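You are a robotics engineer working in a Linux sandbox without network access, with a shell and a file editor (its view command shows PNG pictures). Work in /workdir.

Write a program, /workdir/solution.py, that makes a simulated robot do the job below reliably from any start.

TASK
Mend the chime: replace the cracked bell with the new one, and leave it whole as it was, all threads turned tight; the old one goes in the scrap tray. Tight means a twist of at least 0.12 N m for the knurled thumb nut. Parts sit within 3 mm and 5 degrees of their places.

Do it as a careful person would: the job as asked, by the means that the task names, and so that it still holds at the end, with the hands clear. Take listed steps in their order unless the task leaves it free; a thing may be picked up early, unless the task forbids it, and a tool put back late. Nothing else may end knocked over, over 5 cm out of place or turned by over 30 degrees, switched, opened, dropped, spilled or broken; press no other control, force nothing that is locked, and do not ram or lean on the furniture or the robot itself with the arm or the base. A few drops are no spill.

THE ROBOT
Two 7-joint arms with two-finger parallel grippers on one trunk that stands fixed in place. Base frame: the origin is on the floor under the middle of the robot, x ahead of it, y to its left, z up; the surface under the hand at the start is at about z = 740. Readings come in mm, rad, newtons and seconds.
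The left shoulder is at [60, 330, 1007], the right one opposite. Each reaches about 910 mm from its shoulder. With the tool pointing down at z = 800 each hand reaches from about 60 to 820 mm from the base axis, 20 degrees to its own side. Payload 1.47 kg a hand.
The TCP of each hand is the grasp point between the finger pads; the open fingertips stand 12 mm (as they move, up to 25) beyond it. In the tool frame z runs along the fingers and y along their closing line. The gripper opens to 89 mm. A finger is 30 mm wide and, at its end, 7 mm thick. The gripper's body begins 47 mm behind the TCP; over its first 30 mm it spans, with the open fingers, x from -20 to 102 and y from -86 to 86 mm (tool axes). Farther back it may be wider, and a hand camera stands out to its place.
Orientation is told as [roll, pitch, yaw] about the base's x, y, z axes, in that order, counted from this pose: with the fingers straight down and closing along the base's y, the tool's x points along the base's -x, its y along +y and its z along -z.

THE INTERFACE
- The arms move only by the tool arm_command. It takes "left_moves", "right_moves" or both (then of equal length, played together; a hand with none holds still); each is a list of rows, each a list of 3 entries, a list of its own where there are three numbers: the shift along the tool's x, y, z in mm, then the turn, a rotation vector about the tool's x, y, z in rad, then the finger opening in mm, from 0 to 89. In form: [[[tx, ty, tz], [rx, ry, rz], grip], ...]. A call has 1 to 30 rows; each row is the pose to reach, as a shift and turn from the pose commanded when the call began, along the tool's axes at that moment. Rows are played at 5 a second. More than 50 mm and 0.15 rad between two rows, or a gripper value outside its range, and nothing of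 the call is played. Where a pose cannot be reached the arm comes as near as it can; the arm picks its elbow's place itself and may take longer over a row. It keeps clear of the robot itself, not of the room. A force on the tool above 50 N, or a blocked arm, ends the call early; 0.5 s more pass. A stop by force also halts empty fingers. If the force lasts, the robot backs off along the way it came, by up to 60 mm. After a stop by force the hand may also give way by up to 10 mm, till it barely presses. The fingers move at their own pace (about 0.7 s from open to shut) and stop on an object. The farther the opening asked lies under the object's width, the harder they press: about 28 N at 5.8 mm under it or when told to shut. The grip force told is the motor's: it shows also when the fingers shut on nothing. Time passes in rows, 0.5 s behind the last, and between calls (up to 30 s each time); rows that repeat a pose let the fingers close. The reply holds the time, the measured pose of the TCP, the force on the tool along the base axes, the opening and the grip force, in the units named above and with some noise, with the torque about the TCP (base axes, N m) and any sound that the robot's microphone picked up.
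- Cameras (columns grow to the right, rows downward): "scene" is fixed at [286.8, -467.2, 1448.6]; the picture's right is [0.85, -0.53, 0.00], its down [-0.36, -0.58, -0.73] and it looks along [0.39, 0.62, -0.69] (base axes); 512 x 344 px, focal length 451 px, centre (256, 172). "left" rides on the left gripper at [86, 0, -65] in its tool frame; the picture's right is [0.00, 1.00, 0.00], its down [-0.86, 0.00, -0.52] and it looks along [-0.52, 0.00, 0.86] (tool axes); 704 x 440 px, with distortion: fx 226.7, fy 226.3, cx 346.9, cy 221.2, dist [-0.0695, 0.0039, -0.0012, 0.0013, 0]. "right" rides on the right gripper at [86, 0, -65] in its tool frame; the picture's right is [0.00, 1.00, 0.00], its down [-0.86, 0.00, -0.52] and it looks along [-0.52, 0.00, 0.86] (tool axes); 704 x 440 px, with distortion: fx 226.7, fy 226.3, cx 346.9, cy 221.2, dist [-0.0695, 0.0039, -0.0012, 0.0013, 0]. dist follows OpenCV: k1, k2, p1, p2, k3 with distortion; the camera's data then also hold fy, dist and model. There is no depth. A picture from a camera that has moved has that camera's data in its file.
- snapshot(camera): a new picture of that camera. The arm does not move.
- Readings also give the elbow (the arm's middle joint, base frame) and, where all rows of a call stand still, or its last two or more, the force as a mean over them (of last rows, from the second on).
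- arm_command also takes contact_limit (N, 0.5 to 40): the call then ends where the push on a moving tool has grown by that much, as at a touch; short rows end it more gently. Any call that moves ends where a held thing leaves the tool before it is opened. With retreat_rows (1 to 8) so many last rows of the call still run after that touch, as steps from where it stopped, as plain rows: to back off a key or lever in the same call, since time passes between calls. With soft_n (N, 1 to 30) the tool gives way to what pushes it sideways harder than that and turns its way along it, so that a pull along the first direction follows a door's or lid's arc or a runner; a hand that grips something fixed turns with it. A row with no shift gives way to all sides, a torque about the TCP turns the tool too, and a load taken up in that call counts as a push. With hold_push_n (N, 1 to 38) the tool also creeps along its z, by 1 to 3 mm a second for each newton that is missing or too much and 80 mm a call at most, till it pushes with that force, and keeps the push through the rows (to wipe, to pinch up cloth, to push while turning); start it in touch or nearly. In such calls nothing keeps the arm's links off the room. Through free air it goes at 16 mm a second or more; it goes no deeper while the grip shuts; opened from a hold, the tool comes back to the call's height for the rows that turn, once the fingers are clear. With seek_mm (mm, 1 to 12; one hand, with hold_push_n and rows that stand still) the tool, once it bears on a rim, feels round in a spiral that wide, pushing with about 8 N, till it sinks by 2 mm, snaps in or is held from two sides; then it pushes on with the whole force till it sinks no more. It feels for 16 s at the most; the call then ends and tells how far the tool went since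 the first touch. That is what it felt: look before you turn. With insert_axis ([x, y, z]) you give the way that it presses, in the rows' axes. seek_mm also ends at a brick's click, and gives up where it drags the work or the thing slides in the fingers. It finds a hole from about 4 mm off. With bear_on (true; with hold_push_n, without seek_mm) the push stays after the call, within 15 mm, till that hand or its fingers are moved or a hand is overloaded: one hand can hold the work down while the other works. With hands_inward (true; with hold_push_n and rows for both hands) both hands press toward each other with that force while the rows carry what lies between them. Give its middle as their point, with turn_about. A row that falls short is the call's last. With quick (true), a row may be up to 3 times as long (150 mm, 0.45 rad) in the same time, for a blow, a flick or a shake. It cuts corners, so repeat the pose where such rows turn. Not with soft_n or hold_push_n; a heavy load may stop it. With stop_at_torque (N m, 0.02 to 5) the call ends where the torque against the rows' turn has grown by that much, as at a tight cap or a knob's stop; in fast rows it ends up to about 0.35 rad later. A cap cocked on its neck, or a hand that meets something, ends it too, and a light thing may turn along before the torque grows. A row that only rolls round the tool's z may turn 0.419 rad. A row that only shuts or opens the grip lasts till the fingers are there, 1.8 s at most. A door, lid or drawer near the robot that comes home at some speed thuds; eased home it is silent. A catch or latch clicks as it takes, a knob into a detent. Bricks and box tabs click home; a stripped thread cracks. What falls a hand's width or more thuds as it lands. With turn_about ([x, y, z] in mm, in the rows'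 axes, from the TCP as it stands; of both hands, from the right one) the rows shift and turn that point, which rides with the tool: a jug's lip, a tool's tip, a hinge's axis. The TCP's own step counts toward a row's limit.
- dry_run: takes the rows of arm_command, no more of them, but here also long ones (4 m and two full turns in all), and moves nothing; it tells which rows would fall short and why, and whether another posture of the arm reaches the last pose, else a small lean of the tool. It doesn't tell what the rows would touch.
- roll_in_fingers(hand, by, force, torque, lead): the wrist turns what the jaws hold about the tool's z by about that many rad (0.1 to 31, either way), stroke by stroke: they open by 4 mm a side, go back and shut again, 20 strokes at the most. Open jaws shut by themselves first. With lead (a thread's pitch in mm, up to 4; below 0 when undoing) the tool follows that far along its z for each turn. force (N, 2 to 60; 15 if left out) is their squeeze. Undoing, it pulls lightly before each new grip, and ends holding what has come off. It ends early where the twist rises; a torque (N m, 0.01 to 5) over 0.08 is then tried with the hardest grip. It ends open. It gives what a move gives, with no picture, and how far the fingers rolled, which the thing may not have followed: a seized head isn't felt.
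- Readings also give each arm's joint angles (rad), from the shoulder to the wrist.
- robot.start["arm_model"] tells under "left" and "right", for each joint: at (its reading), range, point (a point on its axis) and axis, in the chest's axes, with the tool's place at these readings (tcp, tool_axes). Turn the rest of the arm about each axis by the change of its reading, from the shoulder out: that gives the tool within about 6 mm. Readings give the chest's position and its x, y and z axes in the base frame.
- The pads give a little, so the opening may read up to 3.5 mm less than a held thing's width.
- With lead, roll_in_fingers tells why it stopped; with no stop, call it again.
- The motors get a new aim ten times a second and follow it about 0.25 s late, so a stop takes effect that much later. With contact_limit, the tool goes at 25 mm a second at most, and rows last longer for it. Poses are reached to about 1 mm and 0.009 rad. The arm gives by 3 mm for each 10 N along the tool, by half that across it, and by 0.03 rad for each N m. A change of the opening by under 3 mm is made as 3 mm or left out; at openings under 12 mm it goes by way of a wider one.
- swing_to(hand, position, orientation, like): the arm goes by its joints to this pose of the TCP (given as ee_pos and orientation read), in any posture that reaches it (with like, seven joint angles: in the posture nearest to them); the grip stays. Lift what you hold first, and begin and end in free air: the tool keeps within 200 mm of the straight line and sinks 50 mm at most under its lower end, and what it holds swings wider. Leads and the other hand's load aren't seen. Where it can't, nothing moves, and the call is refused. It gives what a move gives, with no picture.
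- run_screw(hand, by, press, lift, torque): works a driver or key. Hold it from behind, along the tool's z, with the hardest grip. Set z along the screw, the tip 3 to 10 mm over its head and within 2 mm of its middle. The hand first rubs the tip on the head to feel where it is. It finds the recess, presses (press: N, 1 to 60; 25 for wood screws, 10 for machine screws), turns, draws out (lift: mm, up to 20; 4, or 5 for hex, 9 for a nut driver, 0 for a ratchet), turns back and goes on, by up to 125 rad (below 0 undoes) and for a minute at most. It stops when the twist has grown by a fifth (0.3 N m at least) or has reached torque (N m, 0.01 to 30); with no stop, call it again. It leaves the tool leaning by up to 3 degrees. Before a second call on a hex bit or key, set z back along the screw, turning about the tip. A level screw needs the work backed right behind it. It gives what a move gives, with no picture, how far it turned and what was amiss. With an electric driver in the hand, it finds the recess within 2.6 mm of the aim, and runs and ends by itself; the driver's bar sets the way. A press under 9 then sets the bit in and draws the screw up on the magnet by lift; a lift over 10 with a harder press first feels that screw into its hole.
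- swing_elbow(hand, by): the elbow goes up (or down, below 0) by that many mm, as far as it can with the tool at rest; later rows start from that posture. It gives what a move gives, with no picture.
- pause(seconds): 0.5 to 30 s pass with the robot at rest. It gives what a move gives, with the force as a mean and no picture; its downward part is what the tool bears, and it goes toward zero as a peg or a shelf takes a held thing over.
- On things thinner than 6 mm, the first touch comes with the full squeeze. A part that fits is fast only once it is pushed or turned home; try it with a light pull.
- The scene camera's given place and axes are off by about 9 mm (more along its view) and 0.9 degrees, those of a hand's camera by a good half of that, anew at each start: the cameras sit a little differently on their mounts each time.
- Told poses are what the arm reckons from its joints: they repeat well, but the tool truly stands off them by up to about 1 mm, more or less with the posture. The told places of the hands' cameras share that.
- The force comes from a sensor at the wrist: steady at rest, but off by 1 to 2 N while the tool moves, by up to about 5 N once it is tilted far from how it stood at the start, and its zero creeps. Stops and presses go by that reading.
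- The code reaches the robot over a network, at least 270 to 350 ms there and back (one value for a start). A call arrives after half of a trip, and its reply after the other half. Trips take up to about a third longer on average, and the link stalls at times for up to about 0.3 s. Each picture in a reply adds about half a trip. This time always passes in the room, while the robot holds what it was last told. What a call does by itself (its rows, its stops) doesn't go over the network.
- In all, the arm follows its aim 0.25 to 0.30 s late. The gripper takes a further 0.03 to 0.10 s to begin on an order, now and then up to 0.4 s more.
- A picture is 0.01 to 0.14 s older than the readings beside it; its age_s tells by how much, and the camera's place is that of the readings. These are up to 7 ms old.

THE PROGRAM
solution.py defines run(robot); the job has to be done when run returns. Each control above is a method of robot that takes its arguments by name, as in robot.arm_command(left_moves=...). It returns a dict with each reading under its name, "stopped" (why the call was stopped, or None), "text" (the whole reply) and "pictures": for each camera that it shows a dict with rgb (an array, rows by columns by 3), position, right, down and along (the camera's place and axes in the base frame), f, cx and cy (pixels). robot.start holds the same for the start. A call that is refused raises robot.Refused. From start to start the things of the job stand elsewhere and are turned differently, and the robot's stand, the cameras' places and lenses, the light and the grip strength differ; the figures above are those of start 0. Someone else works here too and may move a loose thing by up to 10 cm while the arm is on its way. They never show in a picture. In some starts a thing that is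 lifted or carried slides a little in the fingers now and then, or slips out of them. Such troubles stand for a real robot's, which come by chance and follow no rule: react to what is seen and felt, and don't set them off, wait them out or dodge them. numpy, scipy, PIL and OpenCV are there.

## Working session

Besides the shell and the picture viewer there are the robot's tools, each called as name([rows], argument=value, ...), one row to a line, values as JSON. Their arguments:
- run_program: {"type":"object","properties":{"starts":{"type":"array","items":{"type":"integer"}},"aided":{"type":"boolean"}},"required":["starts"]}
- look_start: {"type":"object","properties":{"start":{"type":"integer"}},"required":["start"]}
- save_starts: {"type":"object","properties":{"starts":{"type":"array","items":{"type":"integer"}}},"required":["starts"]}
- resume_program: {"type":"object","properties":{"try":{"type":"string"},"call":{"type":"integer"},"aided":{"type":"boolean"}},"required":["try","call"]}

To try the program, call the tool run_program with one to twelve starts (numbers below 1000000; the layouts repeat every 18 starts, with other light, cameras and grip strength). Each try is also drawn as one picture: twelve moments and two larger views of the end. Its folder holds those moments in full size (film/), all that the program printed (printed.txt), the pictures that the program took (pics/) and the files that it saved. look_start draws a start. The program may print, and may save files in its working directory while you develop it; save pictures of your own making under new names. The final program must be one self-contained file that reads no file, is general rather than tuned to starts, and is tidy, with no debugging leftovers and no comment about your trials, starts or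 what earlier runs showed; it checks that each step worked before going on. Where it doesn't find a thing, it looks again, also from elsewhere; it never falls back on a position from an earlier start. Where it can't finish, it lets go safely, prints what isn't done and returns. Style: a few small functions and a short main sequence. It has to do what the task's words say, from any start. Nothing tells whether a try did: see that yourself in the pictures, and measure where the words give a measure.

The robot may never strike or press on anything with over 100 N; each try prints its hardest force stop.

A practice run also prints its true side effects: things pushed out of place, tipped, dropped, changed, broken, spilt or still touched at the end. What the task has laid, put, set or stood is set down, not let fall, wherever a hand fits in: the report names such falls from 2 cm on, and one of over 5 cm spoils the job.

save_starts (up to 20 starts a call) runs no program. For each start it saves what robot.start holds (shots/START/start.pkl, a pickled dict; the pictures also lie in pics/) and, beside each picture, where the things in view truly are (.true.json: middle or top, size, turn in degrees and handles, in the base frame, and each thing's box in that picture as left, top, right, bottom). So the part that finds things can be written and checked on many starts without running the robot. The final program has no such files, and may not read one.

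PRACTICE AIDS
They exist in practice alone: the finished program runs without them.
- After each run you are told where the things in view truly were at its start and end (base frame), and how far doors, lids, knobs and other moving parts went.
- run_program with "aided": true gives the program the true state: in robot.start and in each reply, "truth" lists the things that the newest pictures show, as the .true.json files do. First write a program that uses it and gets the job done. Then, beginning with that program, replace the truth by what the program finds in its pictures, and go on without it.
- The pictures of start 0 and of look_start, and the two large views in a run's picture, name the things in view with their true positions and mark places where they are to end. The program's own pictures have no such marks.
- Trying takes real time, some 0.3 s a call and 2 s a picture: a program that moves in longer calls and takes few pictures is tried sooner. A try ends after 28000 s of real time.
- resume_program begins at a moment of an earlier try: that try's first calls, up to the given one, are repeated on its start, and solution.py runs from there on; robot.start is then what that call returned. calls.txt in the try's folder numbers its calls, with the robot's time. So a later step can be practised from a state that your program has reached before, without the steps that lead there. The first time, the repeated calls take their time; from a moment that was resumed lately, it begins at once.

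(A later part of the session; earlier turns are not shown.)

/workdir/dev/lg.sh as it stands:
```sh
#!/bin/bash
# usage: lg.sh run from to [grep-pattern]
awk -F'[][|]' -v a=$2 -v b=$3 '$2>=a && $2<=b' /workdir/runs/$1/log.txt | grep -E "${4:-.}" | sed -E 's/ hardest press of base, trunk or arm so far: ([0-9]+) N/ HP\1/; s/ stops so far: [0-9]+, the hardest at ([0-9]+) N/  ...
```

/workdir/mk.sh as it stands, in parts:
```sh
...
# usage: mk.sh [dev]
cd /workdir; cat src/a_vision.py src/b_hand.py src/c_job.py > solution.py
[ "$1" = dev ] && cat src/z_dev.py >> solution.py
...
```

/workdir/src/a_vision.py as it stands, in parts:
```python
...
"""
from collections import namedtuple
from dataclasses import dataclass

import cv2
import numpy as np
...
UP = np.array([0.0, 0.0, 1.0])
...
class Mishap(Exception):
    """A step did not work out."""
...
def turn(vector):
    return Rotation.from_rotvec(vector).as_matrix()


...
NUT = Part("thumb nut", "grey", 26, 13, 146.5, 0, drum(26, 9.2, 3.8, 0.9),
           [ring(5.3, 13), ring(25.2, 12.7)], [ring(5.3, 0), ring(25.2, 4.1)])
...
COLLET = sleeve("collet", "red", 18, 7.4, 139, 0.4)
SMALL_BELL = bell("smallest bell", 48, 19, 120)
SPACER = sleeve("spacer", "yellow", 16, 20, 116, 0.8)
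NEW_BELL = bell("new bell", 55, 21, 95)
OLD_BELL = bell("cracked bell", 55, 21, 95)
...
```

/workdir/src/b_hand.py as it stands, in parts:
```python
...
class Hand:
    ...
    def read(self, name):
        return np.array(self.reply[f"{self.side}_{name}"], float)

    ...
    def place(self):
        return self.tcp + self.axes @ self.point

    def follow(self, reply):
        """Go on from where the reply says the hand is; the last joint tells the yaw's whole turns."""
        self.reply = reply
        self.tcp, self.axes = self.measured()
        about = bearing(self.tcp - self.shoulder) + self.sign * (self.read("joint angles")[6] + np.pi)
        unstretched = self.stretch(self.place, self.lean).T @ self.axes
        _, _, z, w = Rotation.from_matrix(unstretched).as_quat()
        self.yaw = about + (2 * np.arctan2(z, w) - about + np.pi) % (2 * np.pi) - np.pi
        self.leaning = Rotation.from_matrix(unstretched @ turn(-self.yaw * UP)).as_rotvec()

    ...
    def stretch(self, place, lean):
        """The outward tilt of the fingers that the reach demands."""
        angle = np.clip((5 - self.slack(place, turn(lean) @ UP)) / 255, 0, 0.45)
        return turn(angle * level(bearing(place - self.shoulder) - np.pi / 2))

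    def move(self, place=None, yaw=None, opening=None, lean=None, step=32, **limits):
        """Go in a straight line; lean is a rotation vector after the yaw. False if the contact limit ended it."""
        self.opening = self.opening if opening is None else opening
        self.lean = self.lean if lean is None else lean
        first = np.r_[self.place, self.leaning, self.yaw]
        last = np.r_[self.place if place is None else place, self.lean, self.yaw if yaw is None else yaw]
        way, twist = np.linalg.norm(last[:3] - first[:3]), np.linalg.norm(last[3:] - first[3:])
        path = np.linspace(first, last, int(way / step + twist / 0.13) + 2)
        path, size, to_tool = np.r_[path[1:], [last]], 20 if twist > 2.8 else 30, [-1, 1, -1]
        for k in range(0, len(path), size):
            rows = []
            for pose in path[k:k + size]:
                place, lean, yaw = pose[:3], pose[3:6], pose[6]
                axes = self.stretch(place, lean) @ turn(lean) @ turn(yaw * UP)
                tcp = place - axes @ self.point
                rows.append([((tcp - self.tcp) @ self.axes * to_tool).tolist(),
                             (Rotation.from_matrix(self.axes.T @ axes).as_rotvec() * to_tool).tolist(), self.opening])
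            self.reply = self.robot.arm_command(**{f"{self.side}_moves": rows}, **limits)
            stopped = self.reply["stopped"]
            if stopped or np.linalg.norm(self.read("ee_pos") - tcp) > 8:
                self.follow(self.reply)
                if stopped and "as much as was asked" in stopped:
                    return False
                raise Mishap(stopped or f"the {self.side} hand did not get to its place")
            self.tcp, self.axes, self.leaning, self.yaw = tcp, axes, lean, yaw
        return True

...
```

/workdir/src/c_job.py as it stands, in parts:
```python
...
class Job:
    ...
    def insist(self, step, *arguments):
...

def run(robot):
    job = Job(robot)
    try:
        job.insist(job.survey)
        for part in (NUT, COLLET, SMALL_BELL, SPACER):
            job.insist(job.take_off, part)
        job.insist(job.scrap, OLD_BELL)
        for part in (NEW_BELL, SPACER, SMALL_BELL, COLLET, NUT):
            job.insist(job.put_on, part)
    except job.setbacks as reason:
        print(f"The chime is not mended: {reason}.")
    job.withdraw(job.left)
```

View /workdir/runs/030_start52/film.png

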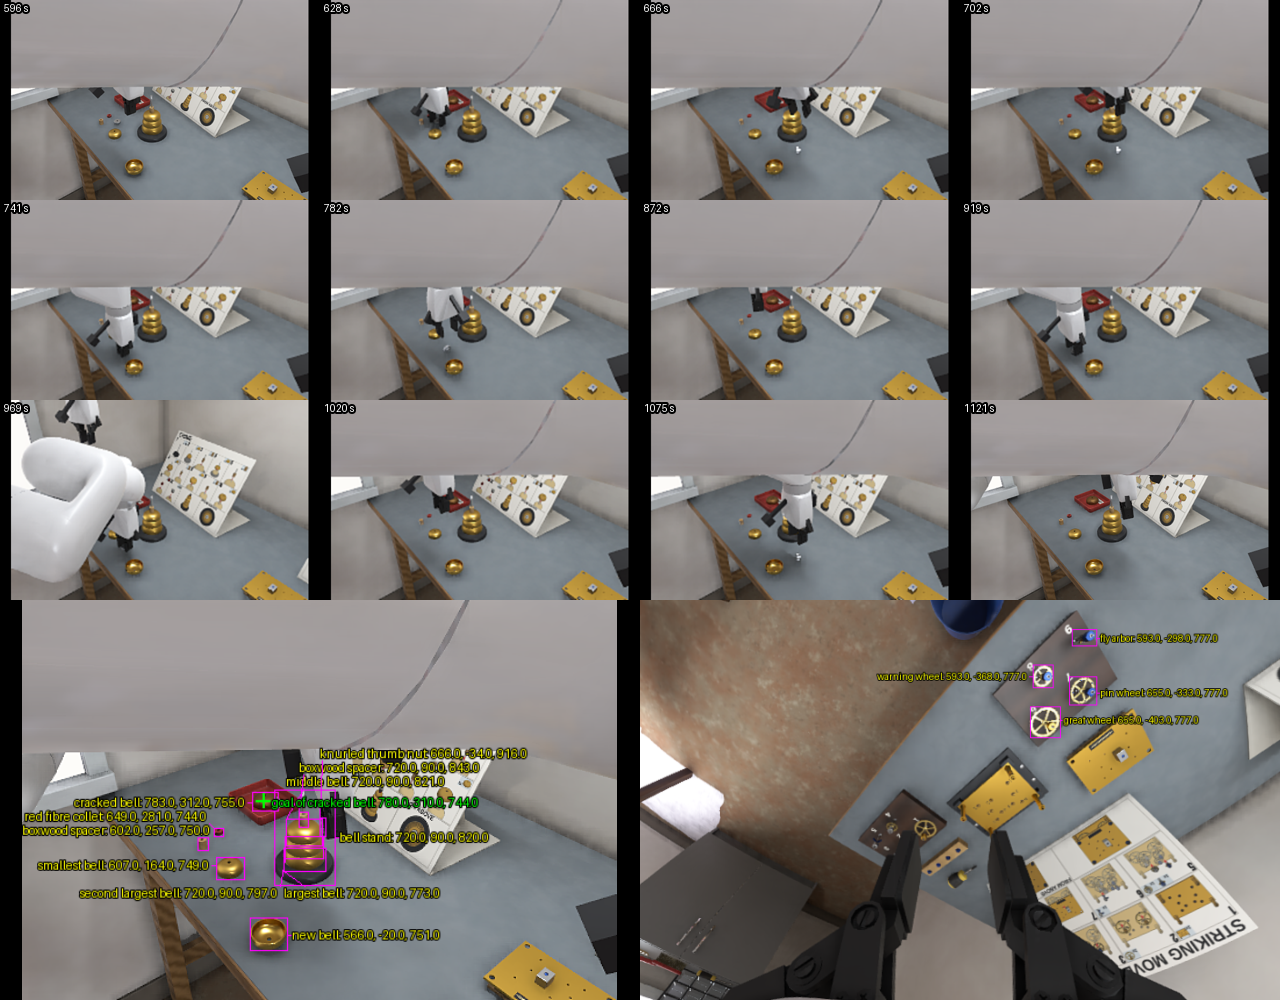

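```bash
cd /workdir; W=170 dev/lg.sh 030_start52 36 250 'sight|MISH|shut_on|release|pic' | sed -E 's/(new bell|boxwood s|smallest |red fibre|cracked b)\[[-0-9, ]+\]t[0-9]+ ?//g' | grep -v 'look *$' | cut -c1-150 | awk 'NR<=110'
```

```text
[40|669] pic 11 flip>take>fetch>locate>search>look knurled t[
[40|669] sight flip>take>fetch>locate>candidates thumb nut [667.77 -7.6 739.46] [-0.86 0.51 0. ] 0.59
[43|674] pic 12 flip>take>fetch>locate>search>look knurled t[
[43|674] sight flip>take>fetch>locate>candidates thumb nut [661.24 -6.19 739.46] [1. -0.01 0. ] 0.72
[46|679] pic 13 flip>take>fetch>locate>search>look knurled t[
[46|679] sight flip>take>fetch>locate>candidates thumb nut [665.23 -5.74 739.46] [0.76 0.66 0. ] 0.72
[46|679] sight flip>take>fetch>locate>candidates thumb nut [492.54 207.82 739.46] [1. -0.06 0. ] 0.48
[47|682] mv l flip>take>fetch>pick_up>descend>hover [664.6 -4.9 937.2] [0. -0. -0.05] F [0.2 0.1 0.3] w 42.0 gf 0.0 el 218
[49|683] pic 14 flip>take>fetch>pick_up>descend>grasp_yaw>look red fibre[649, 281, 744]t
[50|686] mv l flip>take>fetch>pick_up>descend>hover [664.1 -5.3 936.9] [0. -0. 0.35] F [0. 0. 0.1] w 42.0 gf 0.0 el 215
[51|690] mv l flip>take>fetch>pick_up>descend>lower_to [664.8 -4.9 854.7] [0.01 -0. 0.34] F [0.2 0.1 0.4] w 42.0 gf 0.1 el 226
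[53|691] pic 15 flip>take>fetch>pick_up>descend>look knurled 
[53|691] sight flip>take>fetch>pick_up>descend thumb nut [671.4 -9.59 739.46] [-0.64 0.77 0. ] 0.44
[54|695] mv l flip>take>fetch>pick_up>descend>lower_to [671. -9.3 799.7] [0. -0. 0.34] F [0.1 -0.3 0.2] w 42.0 gf 0.1 el 220
[56|697] pic 16 flip>take>fetch>pick_up>descend>look knurled 
[56|697] sight flip>take>fetch>pick_up>descend thumb nut [668.56 -7.68 739.46] [-0.85 0.52 0. ] 0.56
[57|700] mv l flip>take>fetch>pick_up>descend>hover [669.8 -8.9 937.3] [-0.03 -0.03 0.35] F [0.2 -0.1 0.1] w 42.0 gf 0.1 el 222
[58|702] mv l flip>take>fetch>pick_up>descend>hover [657.8 -6.9 937.1] [0. -0.01 -0.05] F [0.3 -0.1 0.2] w 42.0 gf 0.0 el 225
[60|703] pic 17 flip>take>fetch>pick_up>descend>grasp_yaw>look red fibre[649, 281, 744]t
[61|707] mv l flip>take>fetch>pick_up>descend>hover [663.2 -15.6 938.2] [-0.01 -0.01 1.02] F [0. -0.1 0.1] w 42.0 gf 0.0 el 206
[62|711] mv l flip>take>fetch>pick_up>descend>lower_to [662.7 -16.2 854.3] [-0.01 -0. 1.02] F [-0.1 -0.1 0.5] w 42.0 gf 0.1 el 215
[64|712] pic 18 flip>take>fetch>pick_up>descend>look knurled 
[64|712] sight flip>take>fetch>pick_up>descend thumb nut [668.46 -6.98 739.46] [-0.88 0.47 0. ] 0.70
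[65|717] mv l flip>take>fetch>pick_up>descend>lower_to [662.9 -15.2 799.5] [-0.01 -0.01 1.02] F [0.1 -0.2 0.2] w 42.0 gf 0.0 el 214
[67|718] pic 19 flip>take>fetch>pick_up>descend>look knurled 
[67|718] sight flip>take>fetch>pick_up>descend thumb nut [668.53 -7.29 739.46] [-0.86 0.51 0. ] 0.74
[68|721] mv l flip>take>fetch>pick_up>lower_to [662.9 -15.9 765.6] [-0.01 -0.01 1.02] F [0.1 -0.1 0.3] w 42.0 gf 0.0 el 212
[70|722] pic 20 flip>take>fetch>pick_up>look knurled t[669, -
[70|722] fit flip>take>fetch>pick_up>try_pose [668.18 -7.43 739.46] d [0.05 -0.15 0. ] tilt 0.0 m 0.75 c 0.70
[71|724] mv l flip>take>fetch>pick_up>settle [662.9 -16. 765.8] [-0.01 -0. 1.02] F [0.1 -0.2 0.2] w 42.0 gf 0.0 el 212
[72|726] mv l flip>take>fetch>pick_up>shut_on [662.4 -15.6 765.5] [0. -0.01 1.02] F [-0.1 0. 0.1] w 12.7 gf 25.1 el 211
[76|733] pic 21 flip>take>fetch>park>look cracked b[783, 312,
[80|743] mv l flip>take>fetch>park>set_down>release [575.6 60. 768.2] [-0. 0. -0.02] F [0.1 -0.1 0.4] w 24.3 gf 0.0 el 281
[83|746] pic 22 flip>take>fetch>park>set_down>look knurled t[
[83|746] sight flip>take>fetch>park>set_down thumb nut [592.34 58.73 739.46] [0.07 1. 0. ] 0.56
[87|751] pic 23 flip>take>fetch>locate>search>look knurled t[
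[87|751] sight flip>take>fetch>locate>candidates thumb nut [590.03 59.65 739.46] [0.02 1. 0. ] 0.67
[88|754] mv l flip>take>fetch>pick_up>descend>hover [590.1 60.3 937.4] [-0. 0. -0.02] F [0. -0.1 0.2] w 41.6 gf 0.0 el 290
[90|755] pic 24 flip>take>fetch>pick_up>descend>grasp_yaw>look red fibre[649, 281, 744]t
[91|757] mv l flip>take>fetch>pick_up>descend>hover [590.2 60.3 937.4] [-0. 0. -0.02] F [-0.1 0. 0. ] w 41.6 gf 0.1 el 290
[92|761] mv l flip>take>fetch>pick_up>descend>lower_to [589.8 60. 854.8] [-0. 0. -0.02] F [0. 0. 0.2] w 41.6 gf 0.1 el 288
[94|762] pic 25 flip>take>fetch>pick_up>descend>look knurled 
[94|762] sight flip>take>fetch>pick_up>descend thumb nut [592.03 59.32 739.46] [0.02 1. 0. ] 0.69
[95|766] mv l flip>take>fetch>pick_up>descend>lower_to [592. 59.5 799.4] [-0. 0. -0.02] F [0.2 -0.2 0.1] w 41.6 gf 0.1 el 284
[97|768] pic 26 flip>take>fetch>pick_up>descend>look knurled 
[97|768] sight flip>take>fetch>pick_up>descend thumb nut [592.26 59.3 739.46] [0.02 1. 0. ] 0.65
[98|771] mv l flip>take>fetch>pick_up>descend>hover [592.4 59.7 937.7] [-0.01 0. -0.02] F [0.1 -0.1 0.1] w 41.6 gf 0.0 el 291
[99|772] mv l flip>take>fetch>pick_up>descend>hover [582.8 60.2 937.1] [-0. 0. -0.02] F [0.2 0. 0.3] w 41.6 gf 0.2 el 293
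[101|773] pic 27 flip>take>fetch>pick_up>descend>grasp_yaw>look red fibre[649, 281, 744]
[102|778] mv l flip>take>fetch>pick_up>descend>hover [592.3 49.9 937.6] [0. 0. 1.56] F [0.2 0.1 -0.1] w 41.6 gf 0.0 el 267
[103|782] mv l flip>take>fetch>pick_up>descend>lower_to [591.7 50. 854.5] [0. 0. 1.56] F [0.2 0.1 0.1] w 41.6 gf 0.0 el 262
[105|783] pic 28 flip>take>fetch>pick_up>descend>look knurled
[105|783] sight flip>take>fetch>pick_up>descend thumb nut [591.99 53.99 739.46] [0. 0. 1.] 0.70
[106|788] mv l flip>take>fetch>pick_up>descend>lower_to [591.9 44.6 799. ] [0. 0. 1.56] F [0.2 0.1 0. ] w 41.6 gf 0.0 el 254
[108|789] pic 29 flip>take>fetch>pick_up>descend>look knurled
[108|789] sight flip>take>fetch>pick_up>descend thumb nut [592.53 59.81 739.46] [0.01 1. 0. ] 0.57
[109|792] mv l flip>take>fetch>pick_up>lower_to [591.8 50.1 765.7] [0. 0. 1.56] F [0.4 -0.1 0. ] w 41.6 gf 0.0 el 249
[111|793] pic 30 flip>take>fetch>pick_up>look knurled t[593, 
[111|793] fit flip>take>fetch>pick_up>try_pose [592.71 60.18 739.46] d [0.19 -0.43 0. ] tilt 0.0 m 0.81 c 0.59
[112|795] mv l flip>take>fetch>pick_up>settle [592.5 51. 765.8] [0. 0. 1.56] F [0.2 -0.1 0. ] w 41.6 gf 0.1 el 249
[113|796] mv l flip>take>fetch>pick_up>settle [592.7 49.5 765.6] [0. 0. 1.56] F [0.2 -0.1 0.2] w 41.6 gf 0.0 el 248
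[114|798] mv l flip>take>fetch>pick_up>settle [592.2 51. 765.4] [0. 0. 1.56] F [0.2 0. 0.2] w 41.6 gf 0.1 el 249
[115|799] mv l flip>take>fetch>pick_up>shut_on [592.2 50.9 765.4] [0. 0. 1.56] F [0.2 0. 0.1] w 25.3 gf 24.3 el 249
[117|804] MISHAP flip>take>fetch>park>hover>move row8: the held thing left the tool
[120|808] pic 31 flip>take>fetch>locate>search>look knurled t
[120|808] sight flip>take>fetch>locate>candidates thumb nut [582.24 46.42 739.46] [0.54 0.84 0. ] 0.67
[123|812] pic 32 flip>take>fetch>locate>search>look knurled t
[123|812] sight flip>take>fetch>locate>candidates thumb nut [584.89 52.2 739.46] [0. 0. 1.] 0.77
[124|816] mv l flip>take>fetch>pick_up>descend>hover [584.5 52. 937.6] [0. 0. -0.04] F [0.2 -0.1 0.3] w 41.2 gf 0.1 el 290
[126|817] pic 33 flip>take>fetch>pick_up>descend>grasp_yaw>look red fibre[649, 281, 744]
[127|819] mv l flip>take>fetch>pick_up>descend>hover [584.7 52.1 937.8] [-0. 0. -0.04] F [0.3 0.1 0.3] w 41.2 gf 0.0 el 290
[128|823] mv l flip>take>fetch>pick_up>descend>lower_to [585.1 52.6 854.3] [0. 0. -0.04] F [0.1 0.3 0. ] w 41.2 gf 0.2 el 288
[130|824] pic 34 flip>take>fetch>pick_up>descend>look knurled
[130|824] sight flip>take>fetch>pick_up>descend thumb nut [581.82 47.22 739.46] [0.52 0.85 0. ] 0.77
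[131|829] mv l flip>take>fetch>pick_up>descend>lower_to [581.9 47.8 799.5] [0. 0. -0.04] F [0. 0. 0.2] w 41.2 gf 0.1 el 283
[133|830] pic 35 flip>take>fetch>pick_up>descend>look knurled
[133|830] sight flip>take>fetch>pick_up>descend thumb nut [582.21 46.71 739.46] [0.61 0.79 0. ] 0.57
[134|833] mv l flip>take>fetch>pick_up>descend>hover [581.6 46.9 937.5] [-0. 0. -0.04] F [0. 0.1 -0.1] w 41.2 gf 0.2 el 290
[135|834] mv l flip>take>fetch>pick_up>descend>hover [572.1 47.3 937.3] [-0. 0. -0.04] F [0.2 0. 0.1] w 41.2 gf 0.0 el 292
[137|835] pic 36 flip>take>fetch>pick_up>descend>grasp_yaw>look red fibre[649, 281, 744]
[138|839] mv l flip>take>fetch>pick_up>descend>hover [576.3 39.1 937.3] [0. 0. 0.91] F [-0.1 0.1 0.1] w 41.2 gf 0.1 el 275
[139|843] mv l flip>take>fetch>pick_up>descend>lower_to [575.7 38.6 854.9] [0. 0. 0.91] F [0. 0. 0.2] w 41.2 gf 0.1 el 271
[141|844] pic 37 flip>take>fetch>pick_up>descend>look knurled
[141|844] sight flip>take>fetch>pick_up>descend thumb nut [582.17 47.14 739.46] [0.59 0.81 0. ] 0.53
[142|848] mv l flip>take>fetch>pick_up>descend>lower_to [575.9 39.2 799.3] [0. 0. 0.91] F [0. 0.1 0.2] w 41.2 gf 0.1 el 265
[144|850] pic 38 flip>take>fetch>pick_up>descend>look knurled
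[144|850] sight flip>take>fetch>pick_up>descend thumb nut [582.68 47.94 739.46] [0.56 0.83 0. ] 0.65
[145|853] mv l flip>take>fetch>pick_up>lower_to [576.2 40.1 765.5] [0. 0. 0.91] F [0.1 0. 0.2] w 41.2 gf 0.1 el 262
[147|854] pic 39 flip>take>fetch>pick_up>look knurled t[583, 
[147|854] fit flip>take>fetch>pick_up>try_pose [582.71 47.48 739.46] d [-0.37 -0.05 0. ] tilt 0.0 m 0.79 c 0.63
[148|856] mv l flip>take>fetch>pick_up>settle [576.3 40.1 765.6] [0. 0. 0.91] F [0.1 0. 0.2] w 41.2 gf 0.1 el 262
[149|857] mv l flip>take>fetch>pick_up>settle [576.8 39.4 765.7] [0. 0. 0.91] F [0.1 0. 0. ] w 41.2 gf 0.1 el 261
[150|859] mv l flip>take>fetch>pick_up>shut_on [576.8 39.4 765.5] [0. 0. 0.91] F [0.2 0. 0.1] w 26.0 gf 24.6 el 261
[154|866] pic 40 flip>take>fetch>park>look cracked b[783, 312
[158|886] mv l flip>take>fetch>park>set_down>release [554.5 88.6 764.6] [-0.01 1.15 2.68] F [0. 0.2 0.4] w 37.6 gf 0.0 el 190
[161|888] pic 41 flip>take>fetch>park>set_down>look knurled t
[161|888] sight flip>take>fetch>park>set_down thumb nut [559.71 86.52 739.46] [-0. -0. -1.] 1.07
[166|899] pic 42 flip>take>fetch>locate>search>look knurled t
[166|899] sight flip>take>fetch>locate>candidates thumb nut [558.01 85.35 739.46] [-0. -0. -1.] 1.08
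[167|902] mv l flip>take>fetch>pick_up>descend>hover [559.3 85.7 938.6] [-0. 0.01 -0. ] F [0.1 -0.2 0. ] w 41.6 gf 0.1 el 299
[169|903] pic 43 flip>take>fetch>pick_up>descend>grasp_yaw>look red fibre[649, 281, 744]
[170|905] mv l flip>take>fetch>pick_up>descend>hover [559.2 85.8 938.5] [-0. 0.01 -0. ] F [0.1 -0.2 0.2] w 41.6 gf 0.0 el 299
[171|910] mv l flip>take>fetch>pick_up>descend>lower_to [558.2 85. 855.3] [-0. 0.01 0. ] F [-0.1 0. 0.3] w 41.6 gf 0.0 el 297
[173|911] pic 44 flip>take>fetch>pick_up>descend>look knurled
[173|911] sight flip>take>fetch>pick_up>descend thumb nut [557.96 85.29 739.46] [-0. -0. -1.] 1.08
[174|915] mv l flip>take>fetch>pick_up>descend>lower_to [558.5 85. 800.2] [-0. 0.01 0. ] F [0. 0. 0.2] w 41.6 gf 0.1 el 293
[176|916] pic 45 flip>take>fetch>pick_up>descend>look knurled
[176|916] sight flip>take>fetch>pick_up>descend thumb nut [558.18 85.85 739.46] [-0. -0. -1.] 0.79
[177|919] mv l flip>take>fetch>pick_up>lower_to [558.7 85.1 776. ] [-0. 0.01 0. ] F [0.1 0.1 0.2] w 41.6 gf 0.0 el 290
[179|921] pic 46 flip>take>fetch>pick_up>look knurled t[559, 
```

```bash
cd /workdir; W=260 dev/lg.sh 030_start52 179 225 'sight|MISH|shut_on|release|pic|turn_over|HOLD' | sed -E 's/(new bell|boxwood s|smallest |red fibre|cracked b)\[[-0-9, ]+\]t[0-9]+ ?//g; s/flip>take>fetch>//' | grep -v 'look *$' | cut -c1-150 | awk 'NR<=50'
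```

```text
[179|921] pic 46 pick_up>look knurled t[559, 86, 746]t180 
[179|921] fit pick_up>try_pose [558.45 85.76 739.46] d [0.27 0.31 0. ] tilt 0.0 m 0.71 c 0.67
[180|923] mv l pick_up>settle [558.6 85.2 776. ] [-0. 0.01 0. ] F [0.2 -0.1 0.3] w 41.6 gf 0.1 el 290
[181|924] mv l pick_up>settle [559.1 85.9 773.5] [-0. 0.01 0. ] F [0. 0. 0.3] w 41.6 gf 0.0 el 290
[182|925] mv l pick_up>settle [559.1 85.9 774.7] [-0. 0.01 0. ] F [0.2 -0.1 0.3] w 41.6 gf 0.0 el 291
[183|927] mv l pick_up>shut_on [559.1 85.9 774.6] [-0. 0.01 0. ] F [0.1 -0.1 0.3] w 14.1 gf 25.3 el 291
[184|930] mv l turn_over>swing [559.3 86.9 1005.8] [-0. 0.01 -0. ] F [0. -0.3 0. ] w 14.1 gf 25.0 el 301
[185|931] mv l turn_over>swing [614.7 69.8 1014.2] [0. 0. 0.01] F [0. 0.2 -0.6] w 14.1 gf 24.9 el 258
[186|936] mv l turn_over [626.3 -26.1 1001. ] [0.35 0.87 2.01] F [-0.2 0.4 -0.2] w 14.1 gf 25.3 el 286
[187|940] mv l turn_over [634.2 -105.2 980.4] [1.57 0. -3.14] F [0.2 -0.1 -0.3] w 14.1 gf 24.9 el 286
[188|946] mv r turn_over [633.9 -219.3 979.1] [1.36 1.57 -0.21] F [0. -1.5 -0.6] w 41.6 gf 0.1 el -429
[189|950] mv r turn_over [633.7 -159.1 979. ] [1.25 1.57 -0.33] F [-0.1 -1.5 -0.8] w 41.6 gf 0.0 el -410
[190|952] mv r turn_over>shut_on [633.9 -159.4 979. ] [1.14 1.57 -0.44] F [0.6 -1.7 -0.6] w 26.0 gf 24.8 el -410
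[191|953] mv l turn_over>release [633.8 -105.4 980.3] [1.57 0. 3.14] F [0.1 -0.1 0.1] w 26.0 gf 0.0 el 286
[192|955] mv l turn_over [634.1 -55.4 980.1] [1.57 0. -3.14] F [0. -0.1 0.2] w 26.0 gf 0.1 el 307
[193|958] mv l turn_over>withdraw>swing [618.9 310.2 1070.3] [-0. 0. 0.41] F [-0.2 0. 0.2] w 26.0 gf 0.1 el 330
[194|964] mv r turn_over>let_go>park>hover [604.6 19.3 943.6] [0. -0. 0.12] F [0.1 0.4 -0.2] w 26.0 gf 25.0 el -232
[197|967] mv r turn_over>let_go>park>hover [586.3 61.5 943.5] [0. 0. 0.19] F [0.2 0.5 -0.2] w 26.0 gf 25.1 el -214
[198|969] mv r turn_over>let_go>park>set_down [586.2 61.1 790.4] [0. 0. 0.19] F [0.2 0.2 -0.1] w 26.0 gf 25.2 el -203
[199|974] mv r turn_over>let_go>park>set_down [587. 61.3 773.1] [0. 0. 0.19] F [0.3 0.4 0.2] w 26.0 gf 24.9 el -201 row19: touch
[200|975] mv r turn_over>let_go>park>set_down>release [587. 61.3 773. ] [0. 0. 0.19] F [0.1 0.3 0. ] w 38.0 gf 0.0 el -201
[201|976] mv r turn_over>let_go>park>set_down [586.5 61.6 816.2] [-0.01 0. 0.19] F [0.3 0.2 -0.1] w 38.0 gf 0.0 el -206
[203|978] pic 48 turn_over>let_go>park>set_down>look knurled t[586, 61, 746]t0 
[203|978] sight turn_over>let_go>park>set_down thumb nut [587.92 61.97 739.46] [0. 0. 1.] 1.02
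[204|981] mv r turn_over>let_go>withdraw>swing [586.9 62.5 1002. ] [-0. 0. 0.19] F [0.1 0.1 -0.1] w 38.0 gf 0.0 el -204
[205|984] mv r turn_over>let_go>withdraw>swing [560.9 -519.7 1066.1] [-0. -0. -0.81] F [0.4 0.3 0. ] w 38.0 gf 0.1 el -373
[208|989] pic 49 locate>search>look knurled t[586, 61, 746]t0 
[208|989] sight locate>candidates thumb nut [584.97 60.62 739.46] [0. 0. 1.] 1.20
[209|991] mv l pick_up>descend>hover [585.2 59.5 937.3] [0. 0. -0.02] F [-0.2 -0.2 0.1] w 42.0 gf 0.1 el 273
[211|992] pic 50 pick_up>descend>grasp_yaw>look knurled t[586, 61, 746]t0 
[212|994] mv l pick_up>descend>hover [585.2 59.7 937.2] [0. 0. -0.02] F [-0.1 -0.1 0.2] w 42.0 gf 0.0 el 273
[213|999] mv l pick_up>descend>lower_to [585. 60.7 853.3] [0. 0. -0.02] F [0.1 0.1 0.1] w 42.0 gf 0.1 el 269
[215|1000] pic 51 pick_up>descend>look knurled t[586, 61, 746]t0 
[215|1000] sight pick_up>descend thumb nut [585.21 60.87 739.46] [0. 0. 1.] 1.15
[216|1004] mv l pick_up>descend>lower_to [585. 60.4 798.9] [0. 0. -0.02] F [0. -0.2 0.3] w 42.0 gf 0.1 el 263
[218|1006] pic 52 pick_up>descend>look knurled t[586, 61, 746]t0 
[218|1006] sight pick_up>descend thumb nut [585.22 60.91 739.46] [0. 0. 1.] 0.87
[219|1008] mv l pick_up>lower_to [584.9 60.2 764.7] [0. 0. -0.02] F [0. 0. 0.3] w 42.0 gf 0.0 el 256
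[221|1010] pic 53 pick_up>look knurled t[586, 61, 746]t0 
[221|1010] fit pick_up>try_pose [585.6 60.81 739.46] d [0.37 -0.1 0. ] tilt 0.0 m 0.77 c 0.77
[222|1012] mv l pick_up>settle [585.7 61.1 764.8] [0. 0. -0.02] F [-0.1 -0.2 0.1] w 42.0 gf 0.1 el 256
[223|1013] mv l pick_up>settle [584.9 60. 765.5] [0. 0. -0.02] F [0.1 -0.2 0.3] w 42.0 gf 0.1 el 256
[224|1014] mv l pick_up>settle [585.8 61. 765.6] [0. 0. -0.02] F [0.2 0. 0.1] w 42.0 gf 0.0 el 256
[225|1016] mv l pick_up>shut_on [585.7 60.9 765.6] [0. 0. -0.02] F [0.1 0. 0.1] w 25.3 gf 24.7 el 256
```

```bash
cd /workdir; python - <<'EOF'
s=open('src/b_hand.py').read()
s=s.replace("""        unstretched = self.stretch(self.place, self.lean).T @ self.axes
""","""        unstretched = self.stretch(self.tcp + self.point[2] * self.axes[:, 2], self.lean).T @ self.axes
""")
s=s.replace('''        """The outward tilt of the fingers that the reach demands."""''','''        """The outward tilt of the fingers that the reach demands, with their tips at place."""''')
s=s.replace("""                axes = self.stretch(place, lean) @ turn(lean) @ turn(yaw * UP)
""","""                axes = turn(lean) @ turn(yaw * UP)
                axes = self.stretch(place - axes[:, :2] @ self.point[:2], lean) @ axes
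""")
s=s.replace("""                    return False
                raise Mishap(stopped or""","""                    return False
                self.lean = self.leaning
                raise Mishap(stopped or""")
open('src/b_hand.py','w').write(s)

s=open('src/a_vision.py').read()
s=s.replace("from collections import namedtuple\nfrom dataclasses import dataclass\n","from collections import namedtuple\nfrom contextlib import suppress\nfrom dataclasses import dataclass\n")
open('src/a_vision.py','w').write(s)

s=open('src/c_job.py').read()
a=s.index("def run(robot):")
s=s[:a]+'''def run(robot):
    job = Job(robot)
    todo = ([("take off", job.take_off, part) for part in (NUT, COLLET, SMALL_BELL, SPACER)]
            + [("scrap", job.scrap, OLD_BELL)]
            + [("put on", job.put_on, part) for part in (NEW_BELL, SPACER, SMALL_BELL, COLLET, NUT)])
    try:
        job.insist(job.survey)
        while todo:
            job.insist(*todo[0][1:])
            del todo[0]
    except job.setbacks as reason:
        print(f"Gave up: {reason}. Not done:", ", ".join(f"{verb} the {part.name}" for verb, _, part in todo))
    if job.stand is not None:
        with suppress(*job.setbacks):
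            job.insist(job.withdraw, job.left)
'''
open('src/c_job.py','w').write(s)
EOF
./mk.sh dev
```

```text
871 solution.py
```

run_program(starts=[55,56,57,58,59,60,61,62], aided=true)

```text
start 55: the program ran to its end; ended at 1035 s after 465 calls; force stops 0; side effects: none; picture: runs/031_start55/film.png
truly, at the start (base frame, mm): largest bell middle [670.0, -10.0, 773.0], turned -90.0 degrees; second largest bell middle [670.0, -10.0, 797.0], turned -90.0 degrees; middle bell middle [670.0, -10.0, 821.0], turned -90.0 degrees; new bell middle [637.0, -152.0, 751.0], turned 98.0 degrees; smallest bell middle [670.0, -10.0, 869.0], turned -90.0 degrees; red fibre collet middle [670.0, -10.0, 883.0], turned -90.0 degrees; knurled thumb nut middle [670.0, -10.0, 893.0], turned -90.0 degrees; cracked bell middle [670.0, -10.0, 845.0], turned -90.0 degrees; scrap top [730.0, 210.0, 744.0], turned -90.0 degrees; fly arbor middle [543.0, -398.0, 777.0], turned -90.0 degrees
truly, at the end (base frame, mm): largest bell middle [670.0, -10.0, 773.0], turned -90.0 degrees; second largest bell middle [670.0, -10.0, 797.0], turned -90.0 degrees; middle bell middle [670.0, -10.0, 821.0], turned -90.0 degrees; new bell middle [670.0, -10.0, 845.0], turned 26.0 degrees; boxwood spacer middle [670.0, -10.0, 866.0], turned -85.0 degrees; smallest bell middle [619.0, 116.0, 749.0], turned -82.0 degrees; red fibre collet middle [600.0, 181.0, 744.0], turned -76.0 degrees; knurled thumb nut middle [546.0, 128.0, 746.0], turned 104.0 degrees; cracked bell middle [733.0, 213.0, 755.0], turned -71.0 degrees; scrap top [730.0, 210.0, 744.0], turned -90.0 degrees; warning wheel middle [543.0, -468.0, 777.0], turned -90.0 degrees; great wheel middle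 [605.0, -503.0, 777.0], turned -90.0 degrees; pin wheel middle [605.0, -433.0, 777.0], turned -90.0 degrees; fly arbor middle [543.0, -398.0, 777.0], turned -90.0 degrees; strike train block middle [575.0, -455.0, 748.0], turned -90.0 degrees; front plate with pillars middle [670.0, -660.0, 782.0], turned -90.0 degrees
[168|477] mishap: stopped in row 4 (right hand): the held thing left the tool; the commanded pose is now the measured one
[339|786] mishap: the smallest bell is not to be seen
[348|807] mishap: the fingers missed the smallest bell
[367|840] mishap: the smallest bell is not to be seen
[376|862] mishap: the fingers missed the smallest bell
[395|894] mishap: the smallest bell is not to be seen
[405|918] mishap: the fingers missed the smallest bell
[424|950] mishap: the smallest bell is not to be seen
[435|974] mishap: the fingers missed the smallest bell
[454|1008] mishap: the smallest bell is not to be seen
[463|1030] mishap: the fingers missed the smallest bell
Gave up: the fingers missed the smallest bell. Not done: put on the smallest bell, put on the collet, put on the thumb nut

start 56: the program ran to its end; ended at 1148 s after 477 calls; force stops 0; side effects: none; picture: runs/031_start56/film.png
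truly, at the start (base frame, mm): largest bell middle [620.0, 40.0, 773.0], turned -90.0 degrees; second largest bell middle [620.0, 40.0, 797.0], turned -90.0 degrees; middle bell middle [620.0, 40.0, 821.0], turned -90.0 degrees; new bell middle [494.0, 21.0, 751.0], turned 68.0 degrees; smallest bell middle [620.0, 40.0, 869.0], turned -90.0 degrees; red fibre collet middle [620.0, 40.0, 883.0], turned -90.0 degrees; knurled thumb nut middle [620.0, 40.0, 893.0], turned -90.0 degrees; cracked bell middle [620.0, 40.0, 845.0], turned -90.0 degrees; scrap top [680.0, 260.0, 744.0], turned -90.0 degrees
truly, at the end (base frame, mm): largest bell middle [620.0, 40.0, 773.0], turned -90.0 degrees; second largest bell middle [620.0, 40.0, 797.0], turned -90.0 degrees; middle bell middle [620.0, 40.0, 821.0], turned -90.0 degrees; new bell middle [620.0, 40.0, 845.0], turned 75.0 degrees; smallest bell middle [620.0, 40.0, 869.0], turned 155.0 degrees; red fibre collet middle [620.0, 40.0, 882.0], turned -63.0 degrees; knurled thumb nut middle [620.0, 40.0, 893.0], turned -51.0 degrees; cracked bell middle [683.0, 262.0, 755.0], turned -69.0 degrees; scrap top [680.0, 260.0, 744.0], turned -90.0 degrees; great wheel middle [555.0, -453.0, 777.0], turned -90.0 degrees; warning wheel middle [493.0, -418.0, 777.0], turned -90.0 degrees; pin wheel middle [555.0, -383.0, 777.0], turned -90.0 degrees; front plate with pillars middle [620.0, -610.0, 782.0], turned -90.0 degrees; fly arbor middle [493.0, -348.0, 777.0], turned -90.0 degrees; strike train block middle [525.0, -405.0, 748.0], turned -90.0 degrees; scrap tray middle [680.0, 260.0, 752.0], turned -90.0 degrees
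[44|253] mishap: stopped in row 6 (left hand): the held thing left the tool; the commanded pose is now the measured one
[151|447] mishap: stopped in row 6 (left hand): the held thing left the tool; the commanded pose is now the measured one
[206|554] mishap: the smallest bell is no longer there

start 57: the program ran to its end; ended at 888 s after 331 calls; force stops 0; side effects: none; picture: runs/031_start57/film.png
truly, at the start (base frame, mm): largest bell middle [670.0, -10.0, 773.0], turned -90.0 degrees; second largest bell middle [670.0, -10.0, 797.0], turned -90.0 degrees; middle bell middle [670.0, -10.0, 821.0], turned -90.0 degrees; new bell middle [584.0, -142.0, 751.0], turned -175.0 degrees; smallest bell middle [670.0, -10.0, 869.0], turned -90.0 degrees; red fibre collet middle [670.0, -10.0, 883.0], turned -90.0 degrees; knurled thumb nut middle [670.0, -10.0, 893.0], turned -90.0 degrees; cracked bell middle [670.0, -10.0, 845.0], turned -90.0 degrees; scrap top [730.0, 210.0, 744.0], turned -90.0 degrees; fly arbor middle [543.0, -398.0, 777.0], turned -90.0 degrees
truly, at the end (base frame, mm): largest bell middle [670.0, -10.0, 773.0], turned -90.0 degrees; second largest bell middle [670.0, -10.0, 797.0], turned -90.0 degrees; middle bell middle [670.0, -10.0, 821.0], turned -90.0 degrees; new bell middle [669.0, -10.0, 845.0], turned -163.0 degrees; smallest bell middle [669.0, -10.0, 869.0], turned -90.0 degrees; red fibre collet middle [670.0, -10.0, 882.0], turned -89.0 degrees; knurled thumb nut middle [670.0, -10.0, 893.0], turned 35.0 degrees; cracked bell middle [733.0, 212.0, 755.0], turned -70.0 degrees; scrap top [730.0, 210.0, 744.0], turned -90.0 degrees; warning wheel middle [543.0, -468.0, 777.0], turned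 -90.0 degrees; great wheel middle [605.0, -503.0, 777.0], turned -90.0 degrees; pin wheel middle [605.0, -433.0, 777.0], turned -90.0 degrees; fly arbor middle [543.0, -398.0, 777.0], turned -90.0 degrees; strike train block middle [575.0, -455.0, 748.0], turned -90.0 degrees; front plate with pillars middle [670.0, -660.0, 782.0], turned -90.0 degrees; scrap tray middle [730.0, 210.0, 752.0], turned -90.0 degrees

start 58: the program ran to its end; ended at 902 s after 338 calls; force stops 0; side effects: none; picture: runs/031_start58/film.png
truly, at the start (base frame, mm): largest bell middle [620.0, 40.0, 773.0], turned -90.0 degrees; second largest bell middle [620.0, 40.0, 797.0], turned -90.0 degrees; middle bell middle [620.0, 40.0, 821.0], turned -90.0 degrees; new bell middle [466.0, -32.0, 751.0], turned 38.0 degrees; smallest bell middle [620.0, 40.0, 869.0], turned -90.0 degrees; knurled thumb nut middle [620.0, 40.0, 893.0], turned -90.0 degrees; cracked bell middle [620.0, 40.0, 845.0], turned -90.0 degrees; scrap top [680.0, 260.0, 744.0], turned -90.0 degrees; fly arbor middle [493.0, -348.0, 777.0], turned -90.0 degrees; warning wheel middle [493.0, -418.0, 777.0], turned -90.0 degrees; pin wheel middle [555.0, -383.0, 777.0], turned -90.0 degrees
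truly, at the end (base frame, mm): largest bell middle [620.0, 40.0, 773.0], turned -90.0 degrees; second largest bell middle [620.0, 40.0, 797.0], turned -90.0 degrees; middle bell middle [620.0, 40.0, 821.0], turned -90.0 degrees; new bell middle [620.0, 39.0, 845.0], turned 52.0 degrees; smallest bell middle [620.0, 40.0, 869.0], turned -90.0 degrees; red fibre collet middle [620.0, 40.0, 882.0], turned -90.0 degrees; knurled thumb nut middle [620.0, 40.0, 893.0], turned -145.0 degrees; cracked bell middle [684.0, 260.0, 755.0], turned -69.0 degrees; scrap top [680.0, 260.0, 744.0], turned -90.0 degrees; great wheel middle [555.0, -453.0, 777.0], turned -90.0 degrees; warning wheel middle [493.0, -418.0, 777.0], turned -90.0 degrees; pin wheel middle [555.0, -383.0, 777.0], turned -90.0 degrees; front plate with pillars middle [620.0, -610.0, 782.0], turned -90.0 degrees; fly arbor middle [493.0, -348.0, 777.0], turned -90.0 degrees; strike train block middle [525.0, -405.0, 748.0], turned -90.0 degrees; scrap tray middle [680.0, 260.0, 752.0], turned -90.0 degrees

start 59: the program ran to its end; ended at 1072 s after 419 calls; force stops 0; side effects: none; picture: runs/031_start59/film.png
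truly, at the start (base frame, mm): largest bell middle [620.0, 40.0, 773.0], turned -90.0 degrees; second largest bell middle [620.0, 40.0, 797.0], turned -90.0 degrees; middle bell middle [620.0, 40.0, 821.0], turned -90.0 degrees; new bell middle [594.0, -195.0, 751.0], turned 29.0 degrees; smallest bell middle [620.0, 40.0, 869.0], turned -90.0 degrees; red fibre collet middle [620.0, 40.0, 883.0], turned -90.0 degrees; knurled thumb nut middle [620.0, 40.0, 893.0], turned -90.0 degrees; cracked bell middle [620.0, 40.0, 845.0], turned -90.0 degrees; scrap top [680.0, 260.0, 744.0], turned -90.0 degrees; fly arbor middle [493.0, -348.0, 777.0], turned -90.0 degrees
truly, at the end (base frame, mm): largest bell middle [620.0, 40.0, 773.0], turned -89.0 degrees; second largest bell middle [620.0, 40.0, 797.0], turned -89.0 degrees; middle bell middle [620.0, 40.0, 821.0], turned -89.0 degrees; new bell middle [620.0, 39.0, 845.0], turned 60.0 degrees; smallest bell middle [620.0, 40.0, 869.0], turned -89.0 degrees; red fibre collet middle [620.0, 40.0, 882.0], turned -87.0 degrees; knurled thumb nut middle [620.0, 39.0, 893.0], turned 138.0 degrees; cracked bell middle [683.0, 261.0, 755.0], turned -67.0 degrees; scrap top [680.0, 260.0, 744.0], turned -90.0 degrees; great wheel middle [555.0, -453.0, 777.0], turned -90.0 degrees; warning wheel middle [493.0, -418.0, 777.0], turned -90.0 degrees; pin wheel middle [555.0, -383.0, 777.0], turned -90.0 degrees; front plate with pillars middle [620.0, -610.0, 782.0], turned -90.0 degrees; fly arbor middle [493.0, -348.0, 777.0], turned -90.0 degrees; strike train block middle [525.0, -405.0, 748.0], turned -90.0 degrees; scrap tray middle [680.0, 260.0, 752.0], turned -90.0 degrees
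[41|244] mishap: stopped in row 3 (left hand): the held thing left the tool; the commanded pose is now the measured one
[61|283] mishap: the thumb nut is not to be seen

start 60: the program ran to its end; ended at 1131 s after 474 calls; force stops 0; side effects: none; picture: runs/031_start60/film.png
truly, at the start (base frame, mm): largest bell middle [620.0, 40.0, 773.0], turned -90.0 degrees; second largest bell middle [620.0, 40.0, 797.0], turned -90.0 degrees; middle bell middle [620.0, 40.0, 821.0], turned -90.0 degrees; new bell middle [656.0, -148.0, 751.0], turned -47.0 degrees; smallest bell middle [620.0, 40.0, 869.0], turned -90.0 degrees; red fibre collet middle [620.0, 40.0, 883.0], turned -90.0 degrees; knurled thumb nut middle [620.0, 40.0, 893.0], turned -90.0 degrees; cracked bell middle [620.0, 40.0, 845.0], turned -90.0 degrees; scrap top [680.0, 260.0, 744.0], turned -90.0 degrees; scrap tray middle [680.0, 260.0, 752.0], turned -90.0 degrees; fly arbor middle [493.0, -348.0, 777.0], turned -90.0 degrees; bell stand middle [620.0, 40.0, 820.0], turned -90.0 degrees
truly, at the end (base frame, mm): largest bell middle [620.0, 40.0, 773.0], turned -90.0 degrees; second largest bell middle [620.0, 40.0, 797.0], turned -90.0 degrees; middle bell middle [620.0, 40.0, 821.0], turned -90.0 degrees; new bell middle [620.0, 40.0, 845.0], turned -14.0 degrees; smallest bell middle [620.0, 40.0, 869.0], turned -85.0 degrees; red fibre collet middle [620.0, 40.0, 882.0], turned 1.0 degrees; knurled thumb nut middle [620.0, 40.0, 893.0], turned 31.0 degrees; cracked bell middle [683.0, 262.0, 755.0], turned -65.0 degrees; scrap top [680.0, 260.0, 744.0], turned -90.0 degrees; great wheel middle [555.0, -453.0, 777.0], turned -90.0 degrees; warning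 wheel middle [493.0, -418.0, 777.0], turned -90.0 degrees; pin wheel middle [555.0, -383.0, 777.0], turned -90.0 degrees; front plate with pillars middle [620.0, -610.0, 782.0], turned -90.0 degrees; fly arbor middle [493.0, -348.0, 777.0], turned -90.0 degrees; strike train block middle [525.0, -405.0, 748.0], turned -90.0 degrees; scrap tray middle [680.0, 260.0, 752.0], turned -90.0 degrees
[67|292] mishap: stopped in row 4 (left hand): the held thing left the tool; the commanded pose is now the measured one
[185|497] mishap: the new bell is no longer there
[209|542] mishap: stopped in row 5 (right hand): the held thing left the tool; the commanded pose is now the measured one
[267|642] mishap: stopped in row 5 (left hand): the held thing left the tool; the commanded pose is now the measured one

start 61: the program ran to its end; ended at 968 s after 389 calls; force stops 0; side effects: none; picture: runs/031_start61/film.png
truly, at the start (base frame, mm): largest bell middle [620.0, 40.0, 773.0], turned -90.0 degrees; second largest bell middle [620.0, 40.0, 797.0], turned -90.0 degrees; middle bell middle [620.0, 40.0, 821.0], turned -90.0 degrees; new bell middle [664.0, -154.0, 751.0], turned 123.0 degrees; smallest bell middle [620.0, 40.0, 869.0], turned -90.0 degrees; red fibre collet middle [620.0, 40.0, 883.0], turned -90.0 degrees; knurled thumb nut middle [620.0, 40.0, 893.0], turned -90.0 degrees; cracked bell middle [620.0, 40.0, 845.0], turned -90.0 degrees; scrap top [680.0, 260.0, 744.0], turned -90.0 degrees; fly arbor middle [493.0, -348.0, 777.0], turned -90.0 degrees; pin wheel middle [555.0, -383.0, 777.0], turned -90.0 degrees; warning wheel middle [493.0, -418.0, 777.0], turned -90.0 degrees; bell stand middle [620.0, 40.0, 820.0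], turned -90.0 degrees; strike train block middle [525.0, -405.0, 748.0], turned -90.0 degrees; great wheel middle [555.0, -453.0, 777.0], turned -90.0 degrees
truly, at the end (base frame, mm): largest bell middle [620.0, 40.0, 773.0], turned -90.0 degrees; second largest bell middle [620.0, 40.0, 797.0], turned -90.0 degrees; middle bell middle [620.0, 40.0, 821.0], turned -90.0 degrees; new bell middle [620.0, 40.0, 845.0], turned 153.0 degrees; smallest bell middle [620.0, 40.0, 869.0], turned -90.0 degrees; red fibre collet middle [620.0, 40.0, 882.0], turned -89.0 degrees; knurled thumb nut middle [620.0, 40.0, 893.0], turned 34.0 degrees; cracked bell middle [683.0, 261.0, 755.0], turned -69.0 degrees; scrap top [680.0, 260.0, 744.0], turned -90.0 degrees; great wheel middle [555.0, -453.0, 777.0], turned -90.0 degrees; warning wheel middle [493.0, -418.0, 777.0], turned -90.0 degrees; pin wheel middle [555.0, -383.0, 777.0], turned -90.0 degrees; front plate with pillars middle [620.0, -610.0, 782.0], turned -90.0 degrees; fly arbor middle [493.0, -348.0, 777.0], turned -90.0 degrees; strike train block middle [525.0, -405.0, 748.0], turned -90.0 degrees; scrap tray middle [680.0, 260.0, 752.0], turned -90.0 degrees

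start 62: the program ran to its end; ended at 1010 s after 409 calls; force stops 0; side effects: none; picture: runs/031_start62/film.png
truly, at the start (base frame, mm): largest bell middle [670.0, -10.0, 773.0], turned -90.0 degrees; second largest bell middle [670.0, -10.0, 797.0], turned -90.0 degrees; middle bell middle [670.0, -10.0, 821.0], turned -90.0 degrees; new bell middle [638.0, -199.0, 751.0], turned 130.0 degrees; smallest bell middle [670.0, -10.0, 869.0], turned -90.0 degrees; red fibre collet middle [670.0, -10.0, 883.0], turned -90.0 degrees; knurled thumb nut middle [670.0, -10.0, 893.0], turned -90.0 degrees; cracked bell middle [670.0, -10.0, 845.0], turned -90.0 degrees; scrap top [730.0, 210.0, 744.0], turned -90.0 degrees
truly, at the end (base frame, mm): largest bell middle [670.0, -10.0, 773.0], turned -90.0 degrees; second largest bell middle [670.0, -10.0, 797.0], turned -90.0 degrees; middle bell middle [670.0, -10.0, 821.0], turned -90.0 degrees; new bell middle [670.0, -10.0, 845.0], turned 152.0 degrees; smallest bell middle [670.0, -10.0, 869.0], turned -90.0 degrees; red fibre collet middle [670.0, -10.0, 882.0], turned -93.0 degrees; knurled thumb nut middle [670.0, -10.0, 893.0], turned 37.0 degrees; cracked bell middle [733.0, 211.0, 755.0], turned -70.0 degrees; scrap top [730.0, 210.0, 744.0], turned -90.0 degrees; warning wheel middle [543.0, -468.0, 777.0], turned -90.0 degrees; great wheel middle [605.0, -503.0, 777.0], turned -90.0 degrees; pin wheel middle [605.0, -433.0, 777.0], turned -90.0 degrees; fly arbor middle [543.0, -398.0, 777.0], turned -90.0 degrees; strike train block middle [575.0, -455.0, 748.0], turned -90.0 degrees; front plate with pillars middle [670.0, -660.0, 782.0], turned -90.0 degrees; scrap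 tray middle [730.0, 210.0, 752.0], turned -90.0 degrees
[169|465] mishap: stopped in row 6 (right hand): the held thing left the tool; the commanded pose is now the measured one
```

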